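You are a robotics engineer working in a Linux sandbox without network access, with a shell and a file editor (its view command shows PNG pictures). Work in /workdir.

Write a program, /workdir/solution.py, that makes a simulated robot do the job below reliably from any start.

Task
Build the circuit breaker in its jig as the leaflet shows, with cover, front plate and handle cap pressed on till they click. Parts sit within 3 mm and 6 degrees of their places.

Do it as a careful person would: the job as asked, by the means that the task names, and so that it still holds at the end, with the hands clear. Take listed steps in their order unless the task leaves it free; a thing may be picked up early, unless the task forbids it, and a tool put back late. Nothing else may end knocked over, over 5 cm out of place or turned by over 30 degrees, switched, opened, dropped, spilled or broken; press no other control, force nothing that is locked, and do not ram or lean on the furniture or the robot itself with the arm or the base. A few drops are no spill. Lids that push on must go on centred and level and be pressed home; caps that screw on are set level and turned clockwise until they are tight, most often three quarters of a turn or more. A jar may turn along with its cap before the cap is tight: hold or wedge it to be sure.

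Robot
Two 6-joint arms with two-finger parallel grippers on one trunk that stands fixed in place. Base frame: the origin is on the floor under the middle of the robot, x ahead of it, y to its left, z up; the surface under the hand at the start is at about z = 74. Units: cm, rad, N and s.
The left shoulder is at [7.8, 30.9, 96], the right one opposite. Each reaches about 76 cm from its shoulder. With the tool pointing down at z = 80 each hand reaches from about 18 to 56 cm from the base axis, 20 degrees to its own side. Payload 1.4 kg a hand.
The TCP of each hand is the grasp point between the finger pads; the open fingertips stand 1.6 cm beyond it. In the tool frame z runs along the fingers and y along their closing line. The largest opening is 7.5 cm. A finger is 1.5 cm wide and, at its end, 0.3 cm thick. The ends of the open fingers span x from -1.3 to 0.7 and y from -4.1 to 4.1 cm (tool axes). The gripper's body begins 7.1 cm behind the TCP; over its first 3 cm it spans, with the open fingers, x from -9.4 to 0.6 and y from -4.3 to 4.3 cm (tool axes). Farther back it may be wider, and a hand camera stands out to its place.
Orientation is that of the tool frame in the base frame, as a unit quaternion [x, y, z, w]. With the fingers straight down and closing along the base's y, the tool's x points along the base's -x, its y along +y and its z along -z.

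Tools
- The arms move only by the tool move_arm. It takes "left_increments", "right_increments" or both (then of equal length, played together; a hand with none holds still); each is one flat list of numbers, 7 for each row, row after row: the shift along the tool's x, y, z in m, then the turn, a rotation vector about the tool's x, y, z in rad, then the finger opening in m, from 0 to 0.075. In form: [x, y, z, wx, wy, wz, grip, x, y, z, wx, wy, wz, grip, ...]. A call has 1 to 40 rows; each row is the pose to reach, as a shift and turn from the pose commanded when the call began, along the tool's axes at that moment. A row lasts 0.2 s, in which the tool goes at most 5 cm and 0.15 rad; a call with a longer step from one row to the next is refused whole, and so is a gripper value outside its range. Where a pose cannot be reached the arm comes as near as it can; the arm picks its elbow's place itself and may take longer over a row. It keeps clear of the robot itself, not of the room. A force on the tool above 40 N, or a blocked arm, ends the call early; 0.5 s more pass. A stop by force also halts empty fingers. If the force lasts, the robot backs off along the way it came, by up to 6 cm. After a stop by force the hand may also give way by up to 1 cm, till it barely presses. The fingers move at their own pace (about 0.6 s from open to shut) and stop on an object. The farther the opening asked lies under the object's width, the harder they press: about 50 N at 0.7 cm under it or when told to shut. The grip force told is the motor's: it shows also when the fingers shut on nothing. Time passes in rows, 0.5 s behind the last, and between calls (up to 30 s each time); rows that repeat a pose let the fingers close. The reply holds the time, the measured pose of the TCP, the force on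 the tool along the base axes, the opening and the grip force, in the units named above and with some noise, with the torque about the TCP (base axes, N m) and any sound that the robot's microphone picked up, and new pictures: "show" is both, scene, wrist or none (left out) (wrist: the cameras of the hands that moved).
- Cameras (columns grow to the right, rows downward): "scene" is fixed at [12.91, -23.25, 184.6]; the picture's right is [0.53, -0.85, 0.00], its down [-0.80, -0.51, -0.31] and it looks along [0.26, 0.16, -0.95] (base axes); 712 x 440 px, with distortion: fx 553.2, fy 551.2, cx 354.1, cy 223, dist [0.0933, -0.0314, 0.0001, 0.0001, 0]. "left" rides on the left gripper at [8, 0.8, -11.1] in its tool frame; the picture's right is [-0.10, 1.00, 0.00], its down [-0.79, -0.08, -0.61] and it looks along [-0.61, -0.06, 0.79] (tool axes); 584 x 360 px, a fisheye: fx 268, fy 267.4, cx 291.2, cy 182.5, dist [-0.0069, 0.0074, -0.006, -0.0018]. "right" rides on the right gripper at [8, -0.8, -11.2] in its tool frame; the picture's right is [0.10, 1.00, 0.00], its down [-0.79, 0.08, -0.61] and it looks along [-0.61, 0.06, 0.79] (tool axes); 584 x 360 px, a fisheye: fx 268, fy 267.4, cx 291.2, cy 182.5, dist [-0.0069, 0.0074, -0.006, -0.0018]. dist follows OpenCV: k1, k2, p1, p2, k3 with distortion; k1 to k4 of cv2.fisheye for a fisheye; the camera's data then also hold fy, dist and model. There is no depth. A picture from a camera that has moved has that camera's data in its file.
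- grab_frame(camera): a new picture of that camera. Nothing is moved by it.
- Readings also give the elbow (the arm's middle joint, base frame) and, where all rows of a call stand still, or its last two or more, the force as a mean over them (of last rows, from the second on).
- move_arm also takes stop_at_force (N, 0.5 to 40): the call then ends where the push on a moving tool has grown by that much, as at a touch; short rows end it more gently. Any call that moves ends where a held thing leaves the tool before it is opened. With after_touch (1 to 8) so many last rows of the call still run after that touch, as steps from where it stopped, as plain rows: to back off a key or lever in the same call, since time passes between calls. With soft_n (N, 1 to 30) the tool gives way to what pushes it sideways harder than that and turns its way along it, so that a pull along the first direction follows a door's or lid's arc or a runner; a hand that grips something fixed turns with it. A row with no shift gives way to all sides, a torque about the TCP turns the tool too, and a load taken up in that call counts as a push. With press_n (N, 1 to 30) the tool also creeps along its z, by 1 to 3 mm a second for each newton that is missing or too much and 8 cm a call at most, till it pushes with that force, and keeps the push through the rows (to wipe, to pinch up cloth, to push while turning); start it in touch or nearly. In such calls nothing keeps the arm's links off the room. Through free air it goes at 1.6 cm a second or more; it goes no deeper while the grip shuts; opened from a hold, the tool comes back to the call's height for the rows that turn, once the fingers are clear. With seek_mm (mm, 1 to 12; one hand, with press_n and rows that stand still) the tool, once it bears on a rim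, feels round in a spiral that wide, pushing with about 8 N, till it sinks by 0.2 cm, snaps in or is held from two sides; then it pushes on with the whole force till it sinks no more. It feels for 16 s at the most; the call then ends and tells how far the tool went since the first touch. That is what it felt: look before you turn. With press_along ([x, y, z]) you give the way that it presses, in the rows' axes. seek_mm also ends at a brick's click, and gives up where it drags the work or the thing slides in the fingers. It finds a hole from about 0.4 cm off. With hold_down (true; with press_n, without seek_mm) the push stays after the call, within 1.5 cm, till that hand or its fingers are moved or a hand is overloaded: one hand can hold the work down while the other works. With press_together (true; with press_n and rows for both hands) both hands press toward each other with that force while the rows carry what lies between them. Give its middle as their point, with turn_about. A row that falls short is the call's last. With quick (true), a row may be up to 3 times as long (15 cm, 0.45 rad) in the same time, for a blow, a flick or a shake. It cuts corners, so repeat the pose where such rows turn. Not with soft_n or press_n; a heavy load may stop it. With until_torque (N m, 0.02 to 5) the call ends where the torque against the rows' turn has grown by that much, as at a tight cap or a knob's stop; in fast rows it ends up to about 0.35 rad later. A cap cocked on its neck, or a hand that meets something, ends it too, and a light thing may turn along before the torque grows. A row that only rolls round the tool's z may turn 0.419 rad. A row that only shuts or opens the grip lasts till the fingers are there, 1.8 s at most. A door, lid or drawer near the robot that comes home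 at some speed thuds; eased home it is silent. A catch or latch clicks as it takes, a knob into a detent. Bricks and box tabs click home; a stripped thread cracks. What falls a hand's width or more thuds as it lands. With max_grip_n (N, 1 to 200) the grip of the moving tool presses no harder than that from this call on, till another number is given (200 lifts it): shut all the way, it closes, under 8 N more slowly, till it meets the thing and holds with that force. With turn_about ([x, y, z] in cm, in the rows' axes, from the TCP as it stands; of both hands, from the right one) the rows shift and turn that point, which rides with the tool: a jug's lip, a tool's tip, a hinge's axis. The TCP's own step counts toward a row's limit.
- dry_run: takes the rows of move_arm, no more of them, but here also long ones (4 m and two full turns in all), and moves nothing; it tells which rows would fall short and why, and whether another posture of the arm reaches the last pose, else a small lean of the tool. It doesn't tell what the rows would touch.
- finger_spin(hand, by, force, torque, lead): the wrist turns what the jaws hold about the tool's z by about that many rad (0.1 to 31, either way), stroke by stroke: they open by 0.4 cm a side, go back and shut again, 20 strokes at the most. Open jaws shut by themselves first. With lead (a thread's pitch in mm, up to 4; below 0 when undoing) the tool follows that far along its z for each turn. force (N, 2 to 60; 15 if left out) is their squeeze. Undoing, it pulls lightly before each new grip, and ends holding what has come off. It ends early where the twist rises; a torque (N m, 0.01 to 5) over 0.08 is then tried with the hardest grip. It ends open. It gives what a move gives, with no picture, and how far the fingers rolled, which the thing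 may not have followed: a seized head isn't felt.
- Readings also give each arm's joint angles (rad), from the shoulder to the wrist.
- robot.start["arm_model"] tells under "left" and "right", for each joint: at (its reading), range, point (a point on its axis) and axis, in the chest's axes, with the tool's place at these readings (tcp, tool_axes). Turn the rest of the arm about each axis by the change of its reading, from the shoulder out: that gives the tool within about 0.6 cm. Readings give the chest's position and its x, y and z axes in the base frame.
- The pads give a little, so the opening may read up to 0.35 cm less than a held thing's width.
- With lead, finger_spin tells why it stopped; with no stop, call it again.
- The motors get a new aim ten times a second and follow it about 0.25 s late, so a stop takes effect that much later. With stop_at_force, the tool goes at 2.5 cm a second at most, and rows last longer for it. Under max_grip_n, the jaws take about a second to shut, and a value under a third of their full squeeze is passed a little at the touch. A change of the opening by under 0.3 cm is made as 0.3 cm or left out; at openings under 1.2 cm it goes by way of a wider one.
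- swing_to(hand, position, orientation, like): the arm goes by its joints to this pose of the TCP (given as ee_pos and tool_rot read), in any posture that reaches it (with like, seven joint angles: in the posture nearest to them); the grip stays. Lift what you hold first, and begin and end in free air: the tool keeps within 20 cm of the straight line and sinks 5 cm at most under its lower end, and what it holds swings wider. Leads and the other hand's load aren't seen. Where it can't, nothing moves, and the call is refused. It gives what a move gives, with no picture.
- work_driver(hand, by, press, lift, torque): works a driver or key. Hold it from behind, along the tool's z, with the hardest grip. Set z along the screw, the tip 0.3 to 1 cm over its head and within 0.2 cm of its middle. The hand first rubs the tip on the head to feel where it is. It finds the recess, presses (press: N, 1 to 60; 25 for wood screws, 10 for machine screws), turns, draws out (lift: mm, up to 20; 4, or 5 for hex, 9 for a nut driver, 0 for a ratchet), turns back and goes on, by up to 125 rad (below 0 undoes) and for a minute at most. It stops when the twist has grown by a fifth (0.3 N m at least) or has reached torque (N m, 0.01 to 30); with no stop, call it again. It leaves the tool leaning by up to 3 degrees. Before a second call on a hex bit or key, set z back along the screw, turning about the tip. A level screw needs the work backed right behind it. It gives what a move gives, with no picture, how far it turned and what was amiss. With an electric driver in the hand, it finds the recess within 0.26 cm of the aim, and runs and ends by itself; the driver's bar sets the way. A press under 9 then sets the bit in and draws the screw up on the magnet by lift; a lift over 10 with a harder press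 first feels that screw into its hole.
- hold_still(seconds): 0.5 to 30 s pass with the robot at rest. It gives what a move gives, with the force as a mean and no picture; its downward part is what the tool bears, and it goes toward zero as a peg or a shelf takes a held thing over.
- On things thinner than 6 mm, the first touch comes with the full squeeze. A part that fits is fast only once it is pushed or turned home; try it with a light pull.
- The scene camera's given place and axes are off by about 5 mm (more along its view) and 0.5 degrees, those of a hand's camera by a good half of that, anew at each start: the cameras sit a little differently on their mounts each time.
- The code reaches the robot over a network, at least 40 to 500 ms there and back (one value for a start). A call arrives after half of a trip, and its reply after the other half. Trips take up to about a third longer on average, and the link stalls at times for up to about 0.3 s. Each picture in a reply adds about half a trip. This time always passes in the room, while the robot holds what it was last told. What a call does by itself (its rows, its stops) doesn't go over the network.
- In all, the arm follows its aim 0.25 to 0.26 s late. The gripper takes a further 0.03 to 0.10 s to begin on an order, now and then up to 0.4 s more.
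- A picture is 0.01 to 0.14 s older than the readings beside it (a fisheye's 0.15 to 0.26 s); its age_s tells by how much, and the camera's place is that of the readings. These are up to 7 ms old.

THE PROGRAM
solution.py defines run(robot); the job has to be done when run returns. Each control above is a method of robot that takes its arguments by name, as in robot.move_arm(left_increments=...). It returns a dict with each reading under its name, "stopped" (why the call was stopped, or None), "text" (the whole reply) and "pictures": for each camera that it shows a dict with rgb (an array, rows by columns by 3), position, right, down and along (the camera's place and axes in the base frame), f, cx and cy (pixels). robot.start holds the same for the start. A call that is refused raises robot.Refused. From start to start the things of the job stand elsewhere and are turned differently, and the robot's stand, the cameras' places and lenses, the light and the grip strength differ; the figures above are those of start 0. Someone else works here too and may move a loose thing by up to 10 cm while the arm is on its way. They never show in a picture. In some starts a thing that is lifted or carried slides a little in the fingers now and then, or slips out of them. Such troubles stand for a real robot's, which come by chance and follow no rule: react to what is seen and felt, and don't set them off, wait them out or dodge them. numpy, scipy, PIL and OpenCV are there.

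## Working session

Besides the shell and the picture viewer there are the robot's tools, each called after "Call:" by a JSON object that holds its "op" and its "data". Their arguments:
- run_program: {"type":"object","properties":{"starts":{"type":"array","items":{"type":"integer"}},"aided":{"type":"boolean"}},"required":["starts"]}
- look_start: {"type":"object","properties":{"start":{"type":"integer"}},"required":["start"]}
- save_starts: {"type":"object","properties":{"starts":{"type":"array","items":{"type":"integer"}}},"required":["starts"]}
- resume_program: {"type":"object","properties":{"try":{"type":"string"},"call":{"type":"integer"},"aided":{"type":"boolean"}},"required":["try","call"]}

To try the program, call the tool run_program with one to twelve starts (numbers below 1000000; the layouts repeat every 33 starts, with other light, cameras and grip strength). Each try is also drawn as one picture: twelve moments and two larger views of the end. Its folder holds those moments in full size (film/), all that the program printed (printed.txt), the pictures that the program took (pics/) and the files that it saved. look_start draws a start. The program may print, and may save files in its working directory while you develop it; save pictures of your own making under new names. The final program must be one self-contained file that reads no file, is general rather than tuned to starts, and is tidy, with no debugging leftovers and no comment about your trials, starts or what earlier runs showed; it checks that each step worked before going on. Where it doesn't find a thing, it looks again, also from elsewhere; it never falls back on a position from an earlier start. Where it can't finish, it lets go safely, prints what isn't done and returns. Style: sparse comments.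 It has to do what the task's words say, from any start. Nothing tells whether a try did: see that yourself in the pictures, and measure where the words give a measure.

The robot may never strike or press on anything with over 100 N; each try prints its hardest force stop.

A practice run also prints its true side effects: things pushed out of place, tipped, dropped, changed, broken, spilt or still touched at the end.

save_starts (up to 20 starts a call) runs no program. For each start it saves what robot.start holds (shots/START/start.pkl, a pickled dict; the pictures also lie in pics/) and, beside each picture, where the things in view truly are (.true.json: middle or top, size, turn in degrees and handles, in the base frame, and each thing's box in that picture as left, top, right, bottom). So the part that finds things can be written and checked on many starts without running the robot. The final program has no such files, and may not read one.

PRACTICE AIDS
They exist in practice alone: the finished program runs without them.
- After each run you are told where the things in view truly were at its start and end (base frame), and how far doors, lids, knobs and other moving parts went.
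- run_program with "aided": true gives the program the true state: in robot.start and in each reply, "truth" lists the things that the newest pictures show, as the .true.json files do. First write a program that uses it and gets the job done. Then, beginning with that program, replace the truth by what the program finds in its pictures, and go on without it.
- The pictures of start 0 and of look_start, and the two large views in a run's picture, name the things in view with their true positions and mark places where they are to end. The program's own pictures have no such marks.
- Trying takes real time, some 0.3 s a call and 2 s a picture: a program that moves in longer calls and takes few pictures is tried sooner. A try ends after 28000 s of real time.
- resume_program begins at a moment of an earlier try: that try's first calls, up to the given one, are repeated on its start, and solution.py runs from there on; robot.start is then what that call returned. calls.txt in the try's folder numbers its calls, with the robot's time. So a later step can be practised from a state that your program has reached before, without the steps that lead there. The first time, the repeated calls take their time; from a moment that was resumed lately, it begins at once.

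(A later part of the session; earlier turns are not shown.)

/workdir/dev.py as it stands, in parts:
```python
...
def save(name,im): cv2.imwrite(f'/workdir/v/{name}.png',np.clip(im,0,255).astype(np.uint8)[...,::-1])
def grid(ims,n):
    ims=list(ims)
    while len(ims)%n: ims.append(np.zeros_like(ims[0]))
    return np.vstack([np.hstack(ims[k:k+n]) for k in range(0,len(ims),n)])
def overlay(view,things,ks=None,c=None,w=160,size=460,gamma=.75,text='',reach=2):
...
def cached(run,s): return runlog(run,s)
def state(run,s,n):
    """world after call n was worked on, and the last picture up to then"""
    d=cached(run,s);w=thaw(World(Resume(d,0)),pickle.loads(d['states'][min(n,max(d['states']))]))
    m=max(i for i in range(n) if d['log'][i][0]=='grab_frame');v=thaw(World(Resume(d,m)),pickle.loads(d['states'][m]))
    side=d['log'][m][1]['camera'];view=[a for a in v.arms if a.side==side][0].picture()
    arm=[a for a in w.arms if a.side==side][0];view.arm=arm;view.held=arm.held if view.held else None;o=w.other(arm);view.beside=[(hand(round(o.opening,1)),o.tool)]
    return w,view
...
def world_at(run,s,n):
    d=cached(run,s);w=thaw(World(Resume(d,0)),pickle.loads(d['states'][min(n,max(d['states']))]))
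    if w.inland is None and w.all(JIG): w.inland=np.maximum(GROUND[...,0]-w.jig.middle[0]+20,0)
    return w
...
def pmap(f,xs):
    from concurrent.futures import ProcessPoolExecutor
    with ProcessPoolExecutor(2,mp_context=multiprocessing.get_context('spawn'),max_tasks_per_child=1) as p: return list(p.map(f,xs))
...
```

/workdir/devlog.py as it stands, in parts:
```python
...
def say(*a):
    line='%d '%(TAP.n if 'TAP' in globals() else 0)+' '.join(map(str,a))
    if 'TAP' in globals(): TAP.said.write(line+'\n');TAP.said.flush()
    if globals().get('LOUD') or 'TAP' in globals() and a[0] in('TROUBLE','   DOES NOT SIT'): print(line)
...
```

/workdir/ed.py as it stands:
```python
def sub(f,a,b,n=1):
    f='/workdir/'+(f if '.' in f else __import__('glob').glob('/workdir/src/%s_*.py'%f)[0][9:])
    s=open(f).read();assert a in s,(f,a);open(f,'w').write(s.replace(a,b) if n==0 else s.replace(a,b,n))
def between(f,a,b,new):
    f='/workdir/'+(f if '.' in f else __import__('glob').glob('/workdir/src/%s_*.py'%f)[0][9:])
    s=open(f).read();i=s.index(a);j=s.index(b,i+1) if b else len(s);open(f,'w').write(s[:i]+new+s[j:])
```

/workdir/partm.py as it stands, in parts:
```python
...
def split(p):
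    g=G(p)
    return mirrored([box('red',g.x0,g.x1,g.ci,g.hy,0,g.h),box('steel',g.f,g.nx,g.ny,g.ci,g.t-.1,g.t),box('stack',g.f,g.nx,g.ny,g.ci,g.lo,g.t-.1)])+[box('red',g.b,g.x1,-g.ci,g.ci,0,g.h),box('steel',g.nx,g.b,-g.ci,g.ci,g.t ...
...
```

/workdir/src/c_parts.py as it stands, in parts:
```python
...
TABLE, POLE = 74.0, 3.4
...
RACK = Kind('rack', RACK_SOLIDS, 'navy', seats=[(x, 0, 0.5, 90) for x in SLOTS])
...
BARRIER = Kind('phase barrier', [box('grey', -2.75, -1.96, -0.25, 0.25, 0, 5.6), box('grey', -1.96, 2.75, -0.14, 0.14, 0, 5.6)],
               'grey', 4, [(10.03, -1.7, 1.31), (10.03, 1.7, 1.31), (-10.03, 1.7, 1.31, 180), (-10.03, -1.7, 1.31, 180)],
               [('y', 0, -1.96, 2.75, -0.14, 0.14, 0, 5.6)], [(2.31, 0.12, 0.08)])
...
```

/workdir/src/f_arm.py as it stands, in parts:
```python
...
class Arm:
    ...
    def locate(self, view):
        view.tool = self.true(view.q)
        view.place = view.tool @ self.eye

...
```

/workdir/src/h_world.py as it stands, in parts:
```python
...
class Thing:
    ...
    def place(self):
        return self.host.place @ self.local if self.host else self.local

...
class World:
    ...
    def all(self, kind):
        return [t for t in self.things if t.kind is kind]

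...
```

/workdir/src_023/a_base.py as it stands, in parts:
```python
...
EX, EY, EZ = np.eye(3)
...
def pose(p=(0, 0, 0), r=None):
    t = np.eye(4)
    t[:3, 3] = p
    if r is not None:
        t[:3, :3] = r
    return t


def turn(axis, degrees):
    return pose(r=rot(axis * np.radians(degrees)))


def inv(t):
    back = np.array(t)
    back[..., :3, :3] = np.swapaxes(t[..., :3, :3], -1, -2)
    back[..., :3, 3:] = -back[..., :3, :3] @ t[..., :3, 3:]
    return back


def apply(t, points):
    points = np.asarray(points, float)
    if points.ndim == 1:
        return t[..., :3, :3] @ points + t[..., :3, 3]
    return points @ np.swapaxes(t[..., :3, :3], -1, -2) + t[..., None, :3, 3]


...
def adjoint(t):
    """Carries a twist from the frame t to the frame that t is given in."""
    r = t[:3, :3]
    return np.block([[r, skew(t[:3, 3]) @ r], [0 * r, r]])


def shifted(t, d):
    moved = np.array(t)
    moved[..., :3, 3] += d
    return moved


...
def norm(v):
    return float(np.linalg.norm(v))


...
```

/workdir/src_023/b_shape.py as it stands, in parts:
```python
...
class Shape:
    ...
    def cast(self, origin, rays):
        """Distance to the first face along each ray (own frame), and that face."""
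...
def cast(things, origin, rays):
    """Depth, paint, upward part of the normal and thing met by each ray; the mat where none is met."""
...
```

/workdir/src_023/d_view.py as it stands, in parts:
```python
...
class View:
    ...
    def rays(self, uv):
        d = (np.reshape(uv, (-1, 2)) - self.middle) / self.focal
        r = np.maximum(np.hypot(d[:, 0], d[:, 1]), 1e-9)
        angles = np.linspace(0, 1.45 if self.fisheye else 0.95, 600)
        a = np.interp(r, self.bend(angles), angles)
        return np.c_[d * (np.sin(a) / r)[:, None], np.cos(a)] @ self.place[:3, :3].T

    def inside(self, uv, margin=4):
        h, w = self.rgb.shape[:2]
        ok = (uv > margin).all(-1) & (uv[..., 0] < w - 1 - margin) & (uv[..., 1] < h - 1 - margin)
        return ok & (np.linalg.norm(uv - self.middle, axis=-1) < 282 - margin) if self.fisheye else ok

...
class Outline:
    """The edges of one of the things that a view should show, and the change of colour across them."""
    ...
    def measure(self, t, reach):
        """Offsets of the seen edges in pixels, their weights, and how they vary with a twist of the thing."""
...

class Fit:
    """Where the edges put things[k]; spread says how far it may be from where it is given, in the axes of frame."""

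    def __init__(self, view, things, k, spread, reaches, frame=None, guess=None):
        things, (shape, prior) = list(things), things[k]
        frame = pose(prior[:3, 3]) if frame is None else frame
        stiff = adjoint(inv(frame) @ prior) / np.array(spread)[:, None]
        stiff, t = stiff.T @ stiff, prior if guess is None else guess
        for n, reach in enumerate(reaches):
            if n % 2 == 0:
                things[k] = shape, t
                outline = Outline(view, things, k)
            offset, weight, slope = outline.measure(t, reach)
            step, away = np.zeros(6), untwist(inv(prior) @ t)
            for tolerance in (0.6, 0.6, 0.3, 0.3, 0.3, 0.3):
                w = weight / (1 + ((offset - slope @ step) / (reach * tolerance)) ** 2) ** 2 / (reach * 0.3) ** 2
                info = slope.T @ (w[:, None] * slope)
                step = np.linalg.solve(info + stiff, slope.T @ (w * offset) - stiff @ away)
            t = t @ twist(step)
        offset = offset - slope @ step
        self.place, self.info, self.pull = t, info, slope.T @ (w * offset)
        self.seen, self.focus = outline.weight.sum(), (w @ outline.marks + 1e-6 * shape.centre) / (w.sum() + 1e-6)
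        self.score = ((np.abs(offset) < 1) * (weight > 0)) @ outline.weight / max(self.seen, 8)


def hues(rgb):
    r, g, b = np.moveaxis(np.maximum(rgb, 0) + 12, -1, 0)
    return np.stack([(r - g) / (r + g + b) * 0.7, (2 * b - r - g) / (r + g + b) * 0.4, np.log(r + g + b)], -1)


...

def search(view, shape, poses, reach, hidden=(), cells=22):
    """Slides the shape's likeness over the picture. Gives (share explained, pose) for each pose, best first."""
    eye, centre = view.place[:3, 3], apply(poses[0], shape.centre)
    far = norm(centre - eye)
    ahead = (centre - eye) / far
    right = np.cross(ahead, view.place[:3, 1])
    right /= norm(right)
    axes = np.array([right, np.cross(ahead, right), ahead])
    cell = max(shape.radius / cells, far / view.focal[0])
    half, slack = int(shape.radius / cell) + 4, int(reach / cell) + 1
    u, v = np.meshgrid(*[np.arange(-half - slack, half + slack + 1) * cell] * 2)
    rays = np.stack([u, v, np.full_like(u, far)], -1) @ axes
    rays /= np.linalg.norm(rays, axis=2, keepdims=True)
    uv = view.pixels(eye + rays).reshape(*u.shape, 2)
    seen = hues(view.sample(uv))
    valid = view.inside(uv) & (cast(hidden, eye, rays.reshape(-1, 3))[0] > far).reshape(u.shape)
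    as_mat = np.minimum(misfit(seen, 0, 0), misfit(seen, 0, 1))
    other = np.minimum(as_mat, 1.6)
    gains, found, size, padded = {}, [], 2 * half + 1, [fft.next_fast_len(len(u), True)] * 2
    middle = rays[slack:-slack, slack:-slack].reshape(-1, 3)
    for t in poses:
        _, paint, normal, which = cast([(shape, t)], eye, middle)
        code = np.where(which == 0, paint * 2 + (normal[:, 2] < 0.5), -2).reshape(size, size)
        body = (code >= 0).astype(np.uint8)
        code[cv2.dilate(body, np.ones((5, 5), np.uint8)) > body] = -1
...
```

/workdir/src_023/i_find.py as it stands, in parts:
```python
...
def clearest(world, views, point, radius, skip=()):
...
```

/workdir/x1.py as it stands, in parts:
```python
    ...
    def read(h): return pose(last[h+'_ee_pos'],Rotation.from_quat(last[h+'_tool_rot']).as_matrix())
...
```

```bash
cd /workdir && python3 - <<'E'
from ed import *
between('d','class Fit:','            step, away','''class Fit:
    """Where the edges put things[k]; spread says how far it may be from where it is given, in the axes of frame.

    more: further views of it, each with the other things in it.
    """

    def __init__(self, view, things, k, spread, reaches, frame=None, guess=None, more=()):
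        (shape, prior), scenes = things[k], [(view, things[:k] + things[k + 1:]), *more]
        frame = pose(prior[:3, 3]) if frame is None else frame
        stiff = adjoint(inv(frame) @ prior) / np.array(spread)[:, None]
        stiff, t = stiff.T @ stiff, prior if guess is None else guess
        for n, reach in enumerate(reaches):
            if n % 2 == 0:
                outlines = [Outline(view, [(shape, t)] + others, 0) for view, others in scenes]
            offset, weight, slope = map(np.concatenate, zip(*[outline.measure(t, reach) for outline in outlines]))
''')
between('d','        self.seen, self.focus =','\n\n\ndef hues','''        marks, shares = map(np.concatenate, zip(*[(outline.marks, outline.weight) for outline in outlines]))
        self.seen, self.focus = shares.sum(), (w @ marks + 1e-6 * shape.centre) / (w.sum() + 1e-6)
        self.score = ((np.abs(offset) < 1) * (weight > 0)) @ shares / max(self.seen, 8)''')
sub('d','def search(view, shape, poses, reach, hidden=(), cells=22):','def search(view, shape, poses, reach, hidden=(), cells=22, blind=()):')
sub('d','''    valid = view.inside(uv) & (cast(hidden, eye, rays.reshape(-1, 3))[0] > far).reshape(u.shape)
''','''    clear = (cast(hidden, eye, rays.reshape(-1, 3))[0] > far) & (cast(blind, eye, rays.reshape(-1, 3))[3] < 0)
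    valid = view.inside(uv) & clear.reshape(u.shape)
''')
sub('d','''Gives (share explained, pose) for each pose, best first."""''','''Gives (share explained, pose) for each pose, best first.

    hidden: things that may stand in front of it. blind: things that it can't be told from.
    """''')
E
cat > t43.py <<'E'
import dev;dev.LOUD=False
from dev import *
import re,time
SQUARES = [turn(EZ, yaw) @ turn(EX, lean) @ turn(EY, spin) @ pose(-BARRIER.shape.centre)
           for lean, spin, yaw in itertools.product(range(0, 91, 15), (0, 30, 60), range(0, 360, 15))
           if (lean > 0 or yaw < 180) and (lean < 90 or yaw < 90 and not spin)]
def find_barrier(world, views, spot, reach):
    shape, found = BARRIER.shape, []
    scenes = [(view, world.scene(view)) for view in clearest(world, views, spot + EZ * 3, shape.radius)[:4]]
    blind = [(shape, t.place) for t in world.all(BARRIER)]
    for view, scene in scenes[:3]:
        eye = view.place[:3, 3]
        ranked = search(view, shape, pose(spot + EZ * 2.5) @ np.array(SQUARES), reach, scene, 14, blind)
        ranked.sort(key=lambda f: -f[0] * (abs(f[1][:3, 1] @ (spot - eye)) / norm(spot - eye) + 0.1))
        for (likeness, t), floor in itertools.product(ranked[:4], (0.2, 1.5)):
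            ray = apply(t, shape.centre) - eye
            t = shifted(t, ray * (TABLE + floor - apply(t, shape.points)[:, 2].min()) / ray[2])
            if likeness > 0.2:
                fit = Fit(view, [(shape, t)] + scene, 0, (1, 1, 1, 0.3, 0.3, 0.3), (14, 10, 8, 6, 4, 3, 2, 2), pose(apply(t, shape.centre)),
                          more=[s for s in scenes if s[0] is not view])
                found.append((fit.score * fit.seen, fit.score, fit.place))
    return max(found, key=lambda f: f[0], default=(0, 0, None))
CASES=[(1,55),(1,101),(2,54),(2,108),(3,55),(4,54),(4,145),(6,55),(6,100),(7,55),(7,153),(12,56),(12,101),(19,54),(19,180),(22,54),(22,134),(32,68),(32,144)]
def case(s,n):
    L=open(f'runs/022_start{s}/say.txt').read().splitlines()
    d=[l for l in L if 'DROPPED' in l and int(l.split()[0])<n][-1]
    n0=int(d.split()[0]);spot=np.array(list(map(float,d.split('[')[1].strip('] ').split())));spot[2]=74
    log=cached(22,s)['log']
    views=[state(22,s,k)[1] for k in range(n0+1,n+1) if log[k-1][0]=='grab_frame']
    w=world_at(22,s,n0+1)
    for v in views: v.arm=w.arms[v.arm.side=='right'];v.arm.locate(v);v.held=None
    return w,views,spot
def job(c):
    w,views,spot=case(*c);t0=time.time()
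    tot,sc,t=find_barrier(w,views,spot,8)
    if t is None: return 'none',[]
    rack=w.all(RACK)[0];loc=inv(rack.place)@t
    txt='%d:%d n%d tot%.0f sc%.2f lean%.0f low%.2f at%s %.0fs'%(*c,len(views),tot,sc,np.degrees(np.arcsin(abs(t[2,1]))),apply(t,BARRIER.shape.points)[:,2].min()-74,apply(loc,BARRIER.shape.centre).round(1),time.time()-t0)
    return txt,[overlay(v,[(BARRIER.shape,t)]+w.scene(v),[0],None,170,260,text='%d:%d'%c) for v in views[:2]]
if __name__=='__main__':
    r=pmap(job,CASES)
    for t,_ in r: print(t)
    save('a',grid([i for _,x in r for i in x],8))
E
time python3 t43.py
```

```text
1:55 n3 tot109 sc0.60 lean0 low0.36 at[-4.1 -0.   3.2] 2s
1:101 n3 tot140 sc0.75 lean4 low-0.07 at[1.  2.4 3.6] 2s
2:54 n3 tot102 sc0.46 lean1 low0.64 at[ 3.5 -0.2  3.5] 2s
2:108 n3 tot103 sc0.48 lean1 low0.32 at[-1.8 -0.3  3.3] 2s
3:55 n3 tot114 sc0.40 lean18 low0.56 at[2.  1.8 3.8] 2s
4:54 n3 tot133 sc0.57 lean28 low1.99 at[-2.4 -0.3  4.7] 2s
4:145 n3 tot233 sc0.81 lean82 low-0.29 at[-3.3  4.5  0.3] 2s
6:55 n3 tot129 sc0.47 lean2 low-0.05 at[ 3.1 10.7  2.8] 2s
6:100 n3 tot192 sc0.72 lean42 low0.13 at[-1.5  0.1  2.5] 2s
7:55 n3 tot143 sc0.55 lean13 low-0.24 at[-3.2 -4.2  3. ] 2s
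7:153 n3 tot158 sc0.58 lean67 low-0.18 at[7.  0.9 1.3] 2s
12:56 n3 tot146 sc0.74 lean0 low0.31 at[-4.1 -0.4  3.1] 2s
12:101 n3 tot138 sc0.75 lean4 low0.46 at[ 4.8 -0.9  3.3] 2s
19:54 n3 tot72 sc0.39 lean7 low-0.30 at[ 4.6 13.9  3.6] 2s
19:180 n3 tot111 sc0.55 lean0 low1.39 at[-1.1 -0.5  4.3] 2s
22:54 n3 tot160 sc0.73 lean2 low0.62 at[-1.4 -0.2  3.5] 2s
22:134 n3 tot141 sc0.54 lean2 low0.07 at[ 2.5 11.1  3.1] 2s
32:68 n3 tot144 sc0.70 lean0 low0.03 at[3.5 0.4 2.9] 2s
32:144 n3 tot183 sc0.63 lean45 low-0.28 at[-1.2  7.5  2. ] 2s
real	0m28.717s
user	0m52.090s
sys	0m1.902s
```

View /workdir/v/a.png

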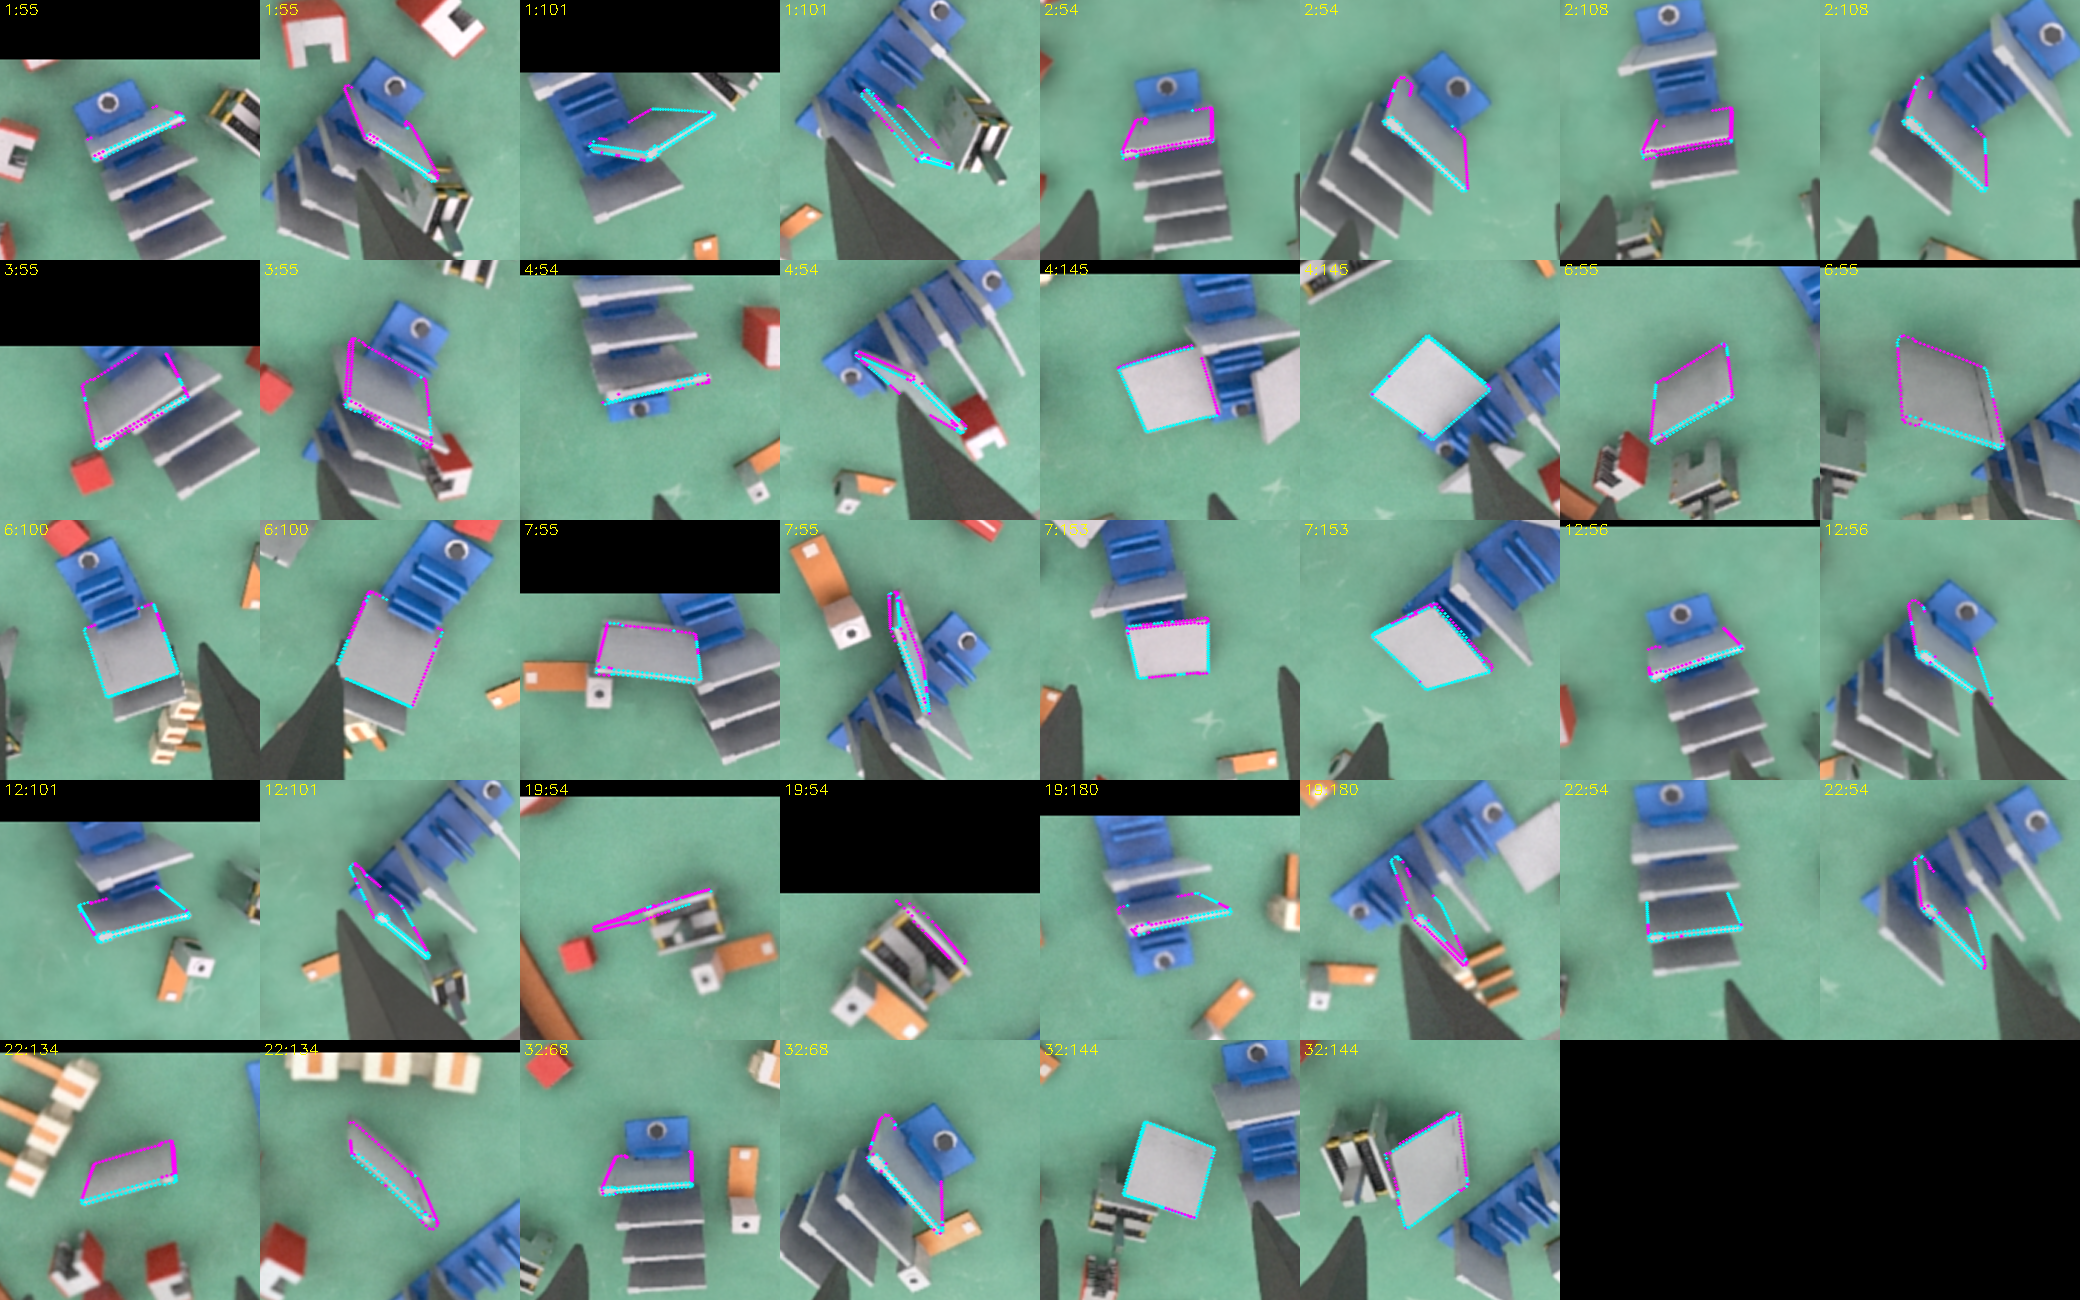

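```bash
cd /workdir && ls && wc -l src/*.py && cat t43.py && cat only.py && cat build.sh
```

```text
an1.py
ba.py
brief.py
build.sh
cal37.pkl
crops.py
dev.py
devlog.py
ed.py
fake.py
fit2.py
fit3.py
fit4.py
fit5.py
fit6.py
fit7.py
fit_finger.pkl
fitfinger.py
fitpart.py
fk2.py
fkfit.py
fuse1.py
fuse2.py
geo.py
jigm.py
old
only.py
p1.py
p2.py
p3.py
partm.py
pics
py
redo.py
runs
shots
shrink.py
sight.pkl
slam0.py
solution.py
src
src_016
src_017
src_018
src_020
src_021
src_023
start0
stat_end.py
stat_sight.py
stats1.py
stock
swell.pkl
t1.py
t10.py
t11.py
t12.py
t13.py
t14.py
t15.py
t16.py
t17.py
t18.py
t19.py
t2.py
t20.py
t21.py
t22.py
t23.py
t24.py
t25.py
t26.py
t27.py
t28.pkl
t28.py
t29.pkl
t29.py
t3.py
t30.pkl
t30.py
t31.py
t31.txt
t4.py
t40.py
t41.py
t42.py
t43.py
t5.py
t6.py
t7.py
t8.py
t9.py
tones.py
v
x1.py
x2.py
x3.py
x4.py
x5.py
xlib.py
   110 src/a_base.py
   124 src/b_shape.py
   155 src/c_parts.py
   196 src/d_view.py
    80 src/e_chain.py
   186 src/f_arm.py
    82 src/g_relief.py
   176 src/h_world.py
   254 src/i_find.py
   318 src/j_plan.py
   378 src/k_close.py
   393 src/l_work.py
  2452 total
import dev;dev.LOUD=False
from dev import *
import re,time
SQUARES = [turn(EZ, yaw) @ turn(EX, lean) @ turn(EY, spin) @ pose(-BARRIER.shape.centre)
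           for lean, spin, yaw in itertools.product(range(0, 91, 15), (0, 30, 60), range(0, 360, 15))
           if (lean > 0 or yaw < 180) and (lean < 90 or yaw < 90 and not spin)]
def find_barrier(world, views, spot, reach):
    shape, found = BARRIER.shape, []
    scenes = [(view, world.scene(view)) for view in clearest(world, views, spot + EZ * 3, shape.radius)[:4]]
    blind = [(shape, t.place) for t in world.all(BARRIER)]
    for view, scene in scenes[:3]:
        eye = view.place[:3, 3]
        ranked = search(view, shape, pose(spot + EZ * 2.5) @ np.array(SQUARES), reach, scene, 14, blind)
        ranked.sort(key=lambda f: -f[0] * (abs(f[1][:3, 1] @ (spot - eye)) / norm(spot - eye) + 0.1))
        for (likeness, t), floor in itertools.product(ranked[:4], (0.2, 1.5)):
            ray = apply(t, shape.centre) - eye
            t = shifted(t, ray * (TABLE + floor - apply(t, shape.points)[:, 2].min()) / ray[2])
            if likeness > 0.2:
                fit = Fit(view, [(shape, t)] + scene, 0, (1, 1, 1, 0.3, 0.3, 0.3), (14, 10, 8, 6, 4, 3, 2, 2), pose(apply(t, shape.centre)),
                          more=[s for s in scenes if s[0] is not view])
                found.append((fit.score * fit.seen, fit.score, fit.place))
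    return max(found, key=lambda f: f[0], default=(0, 0, None))
CASES=[(1,55),(1,101),(2,54),(2,108),(3,55),(4,54),(4,145),(6,55),(6,100),(7,55),(7,153),(12,56),(12,101),(19,54),(19,180),(22,54),(22,134),(32,68),(32,144)]
def case(s,n):
    L=open(f'runs/022_start{s}/say.txt').read().splitlines()
    d=[l for l in L if 'DROPPED' in l and int(l.split()[0])<n][-1]
    n0=int(d.split()[0]);spot=np.array(list(map(float,d.split('[')[1].strip('] ').split())));spot[2]=74
    log=cached(22,s)['log']
    views=[state(22,s,k)[1] for k in range(n0+1,n+1) if log[k-1][0]=='grab_frame']
    w=world_at(22,s,n0+1)
    for v in views: v.arm=w.arms[v.arm.side=='right'];v.arm.locate(v);v.held=None
    return w,views,spot
def job(c):
    w,views,spot=case(*c);t0=time.time()
    tot,sc,t=find_barrier(w,views,spot,8)
    if t is None: return 'none',[]
    rack=w.all(RACK)[0];loc=inv(rack.place)@t
    txt='%d:%d n%d tot%.0f sc%.2f lean%.0f low%.2f at%s %.0fs'%(*c,len(views),tot,sc,np.degrees(np.arcsin(abs(t[2,1]))),apply(t,BARRIER.shape.points)[:,2].min()-74,apply(loc,BARRIER.shape.centre).round(1),time.time()-t0)
    return txt,[overlay(v,[(BARRIER.shape,t)]+w.scene(v),[0],None,170,260,text='%d:%d'%c) for v in views[:2]]
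if __name__=='__main__':
    r=pmap(job,CASES)
    for t,_ in r: print(t)
    save('a',grid([i for _,x in r for i in x],8))

def open_steps(world):
    return [(BARRIER, seat) for seat in BARRIER.seats if not world.all(JIG) or not world.occupant(BARRIER, seat)]
_travel=World.travel;DROPS=[0]
def _drop(world,arm,goal,*a):
    if arm.held and arm.held.width<1 and norm((arm.tool[:3,3]-world.all(RACK)[0].middle)[:2])<9 and arm.tool[2,3]<84:
        DROPS[0]+=1
        if DROPS[0] in (1,3):
            rng=np.random.default_rng(int(world.jig.middle[0]*1e6)+DROPS[0])
            world.park(world.other(arm));rows=arm.timed(route(arm,goal,world.relief()),4.0);k=int(rng.integers(3,7))
            arm.play(rows[:k-2]);arm.held=None;arm.play(rows[k-2:k+1],3.0);say('DROPPED',k,arm.tool[:3,3])
            raise Trouble('the phase barrier slipped out of the fingers',arm.tool[:3,3])
    _travel(world,arm,goal,*a)
World.travel=_drop
#!/bin/bash
cd /workdir; cat src/*.py "$@" > solution.py
```

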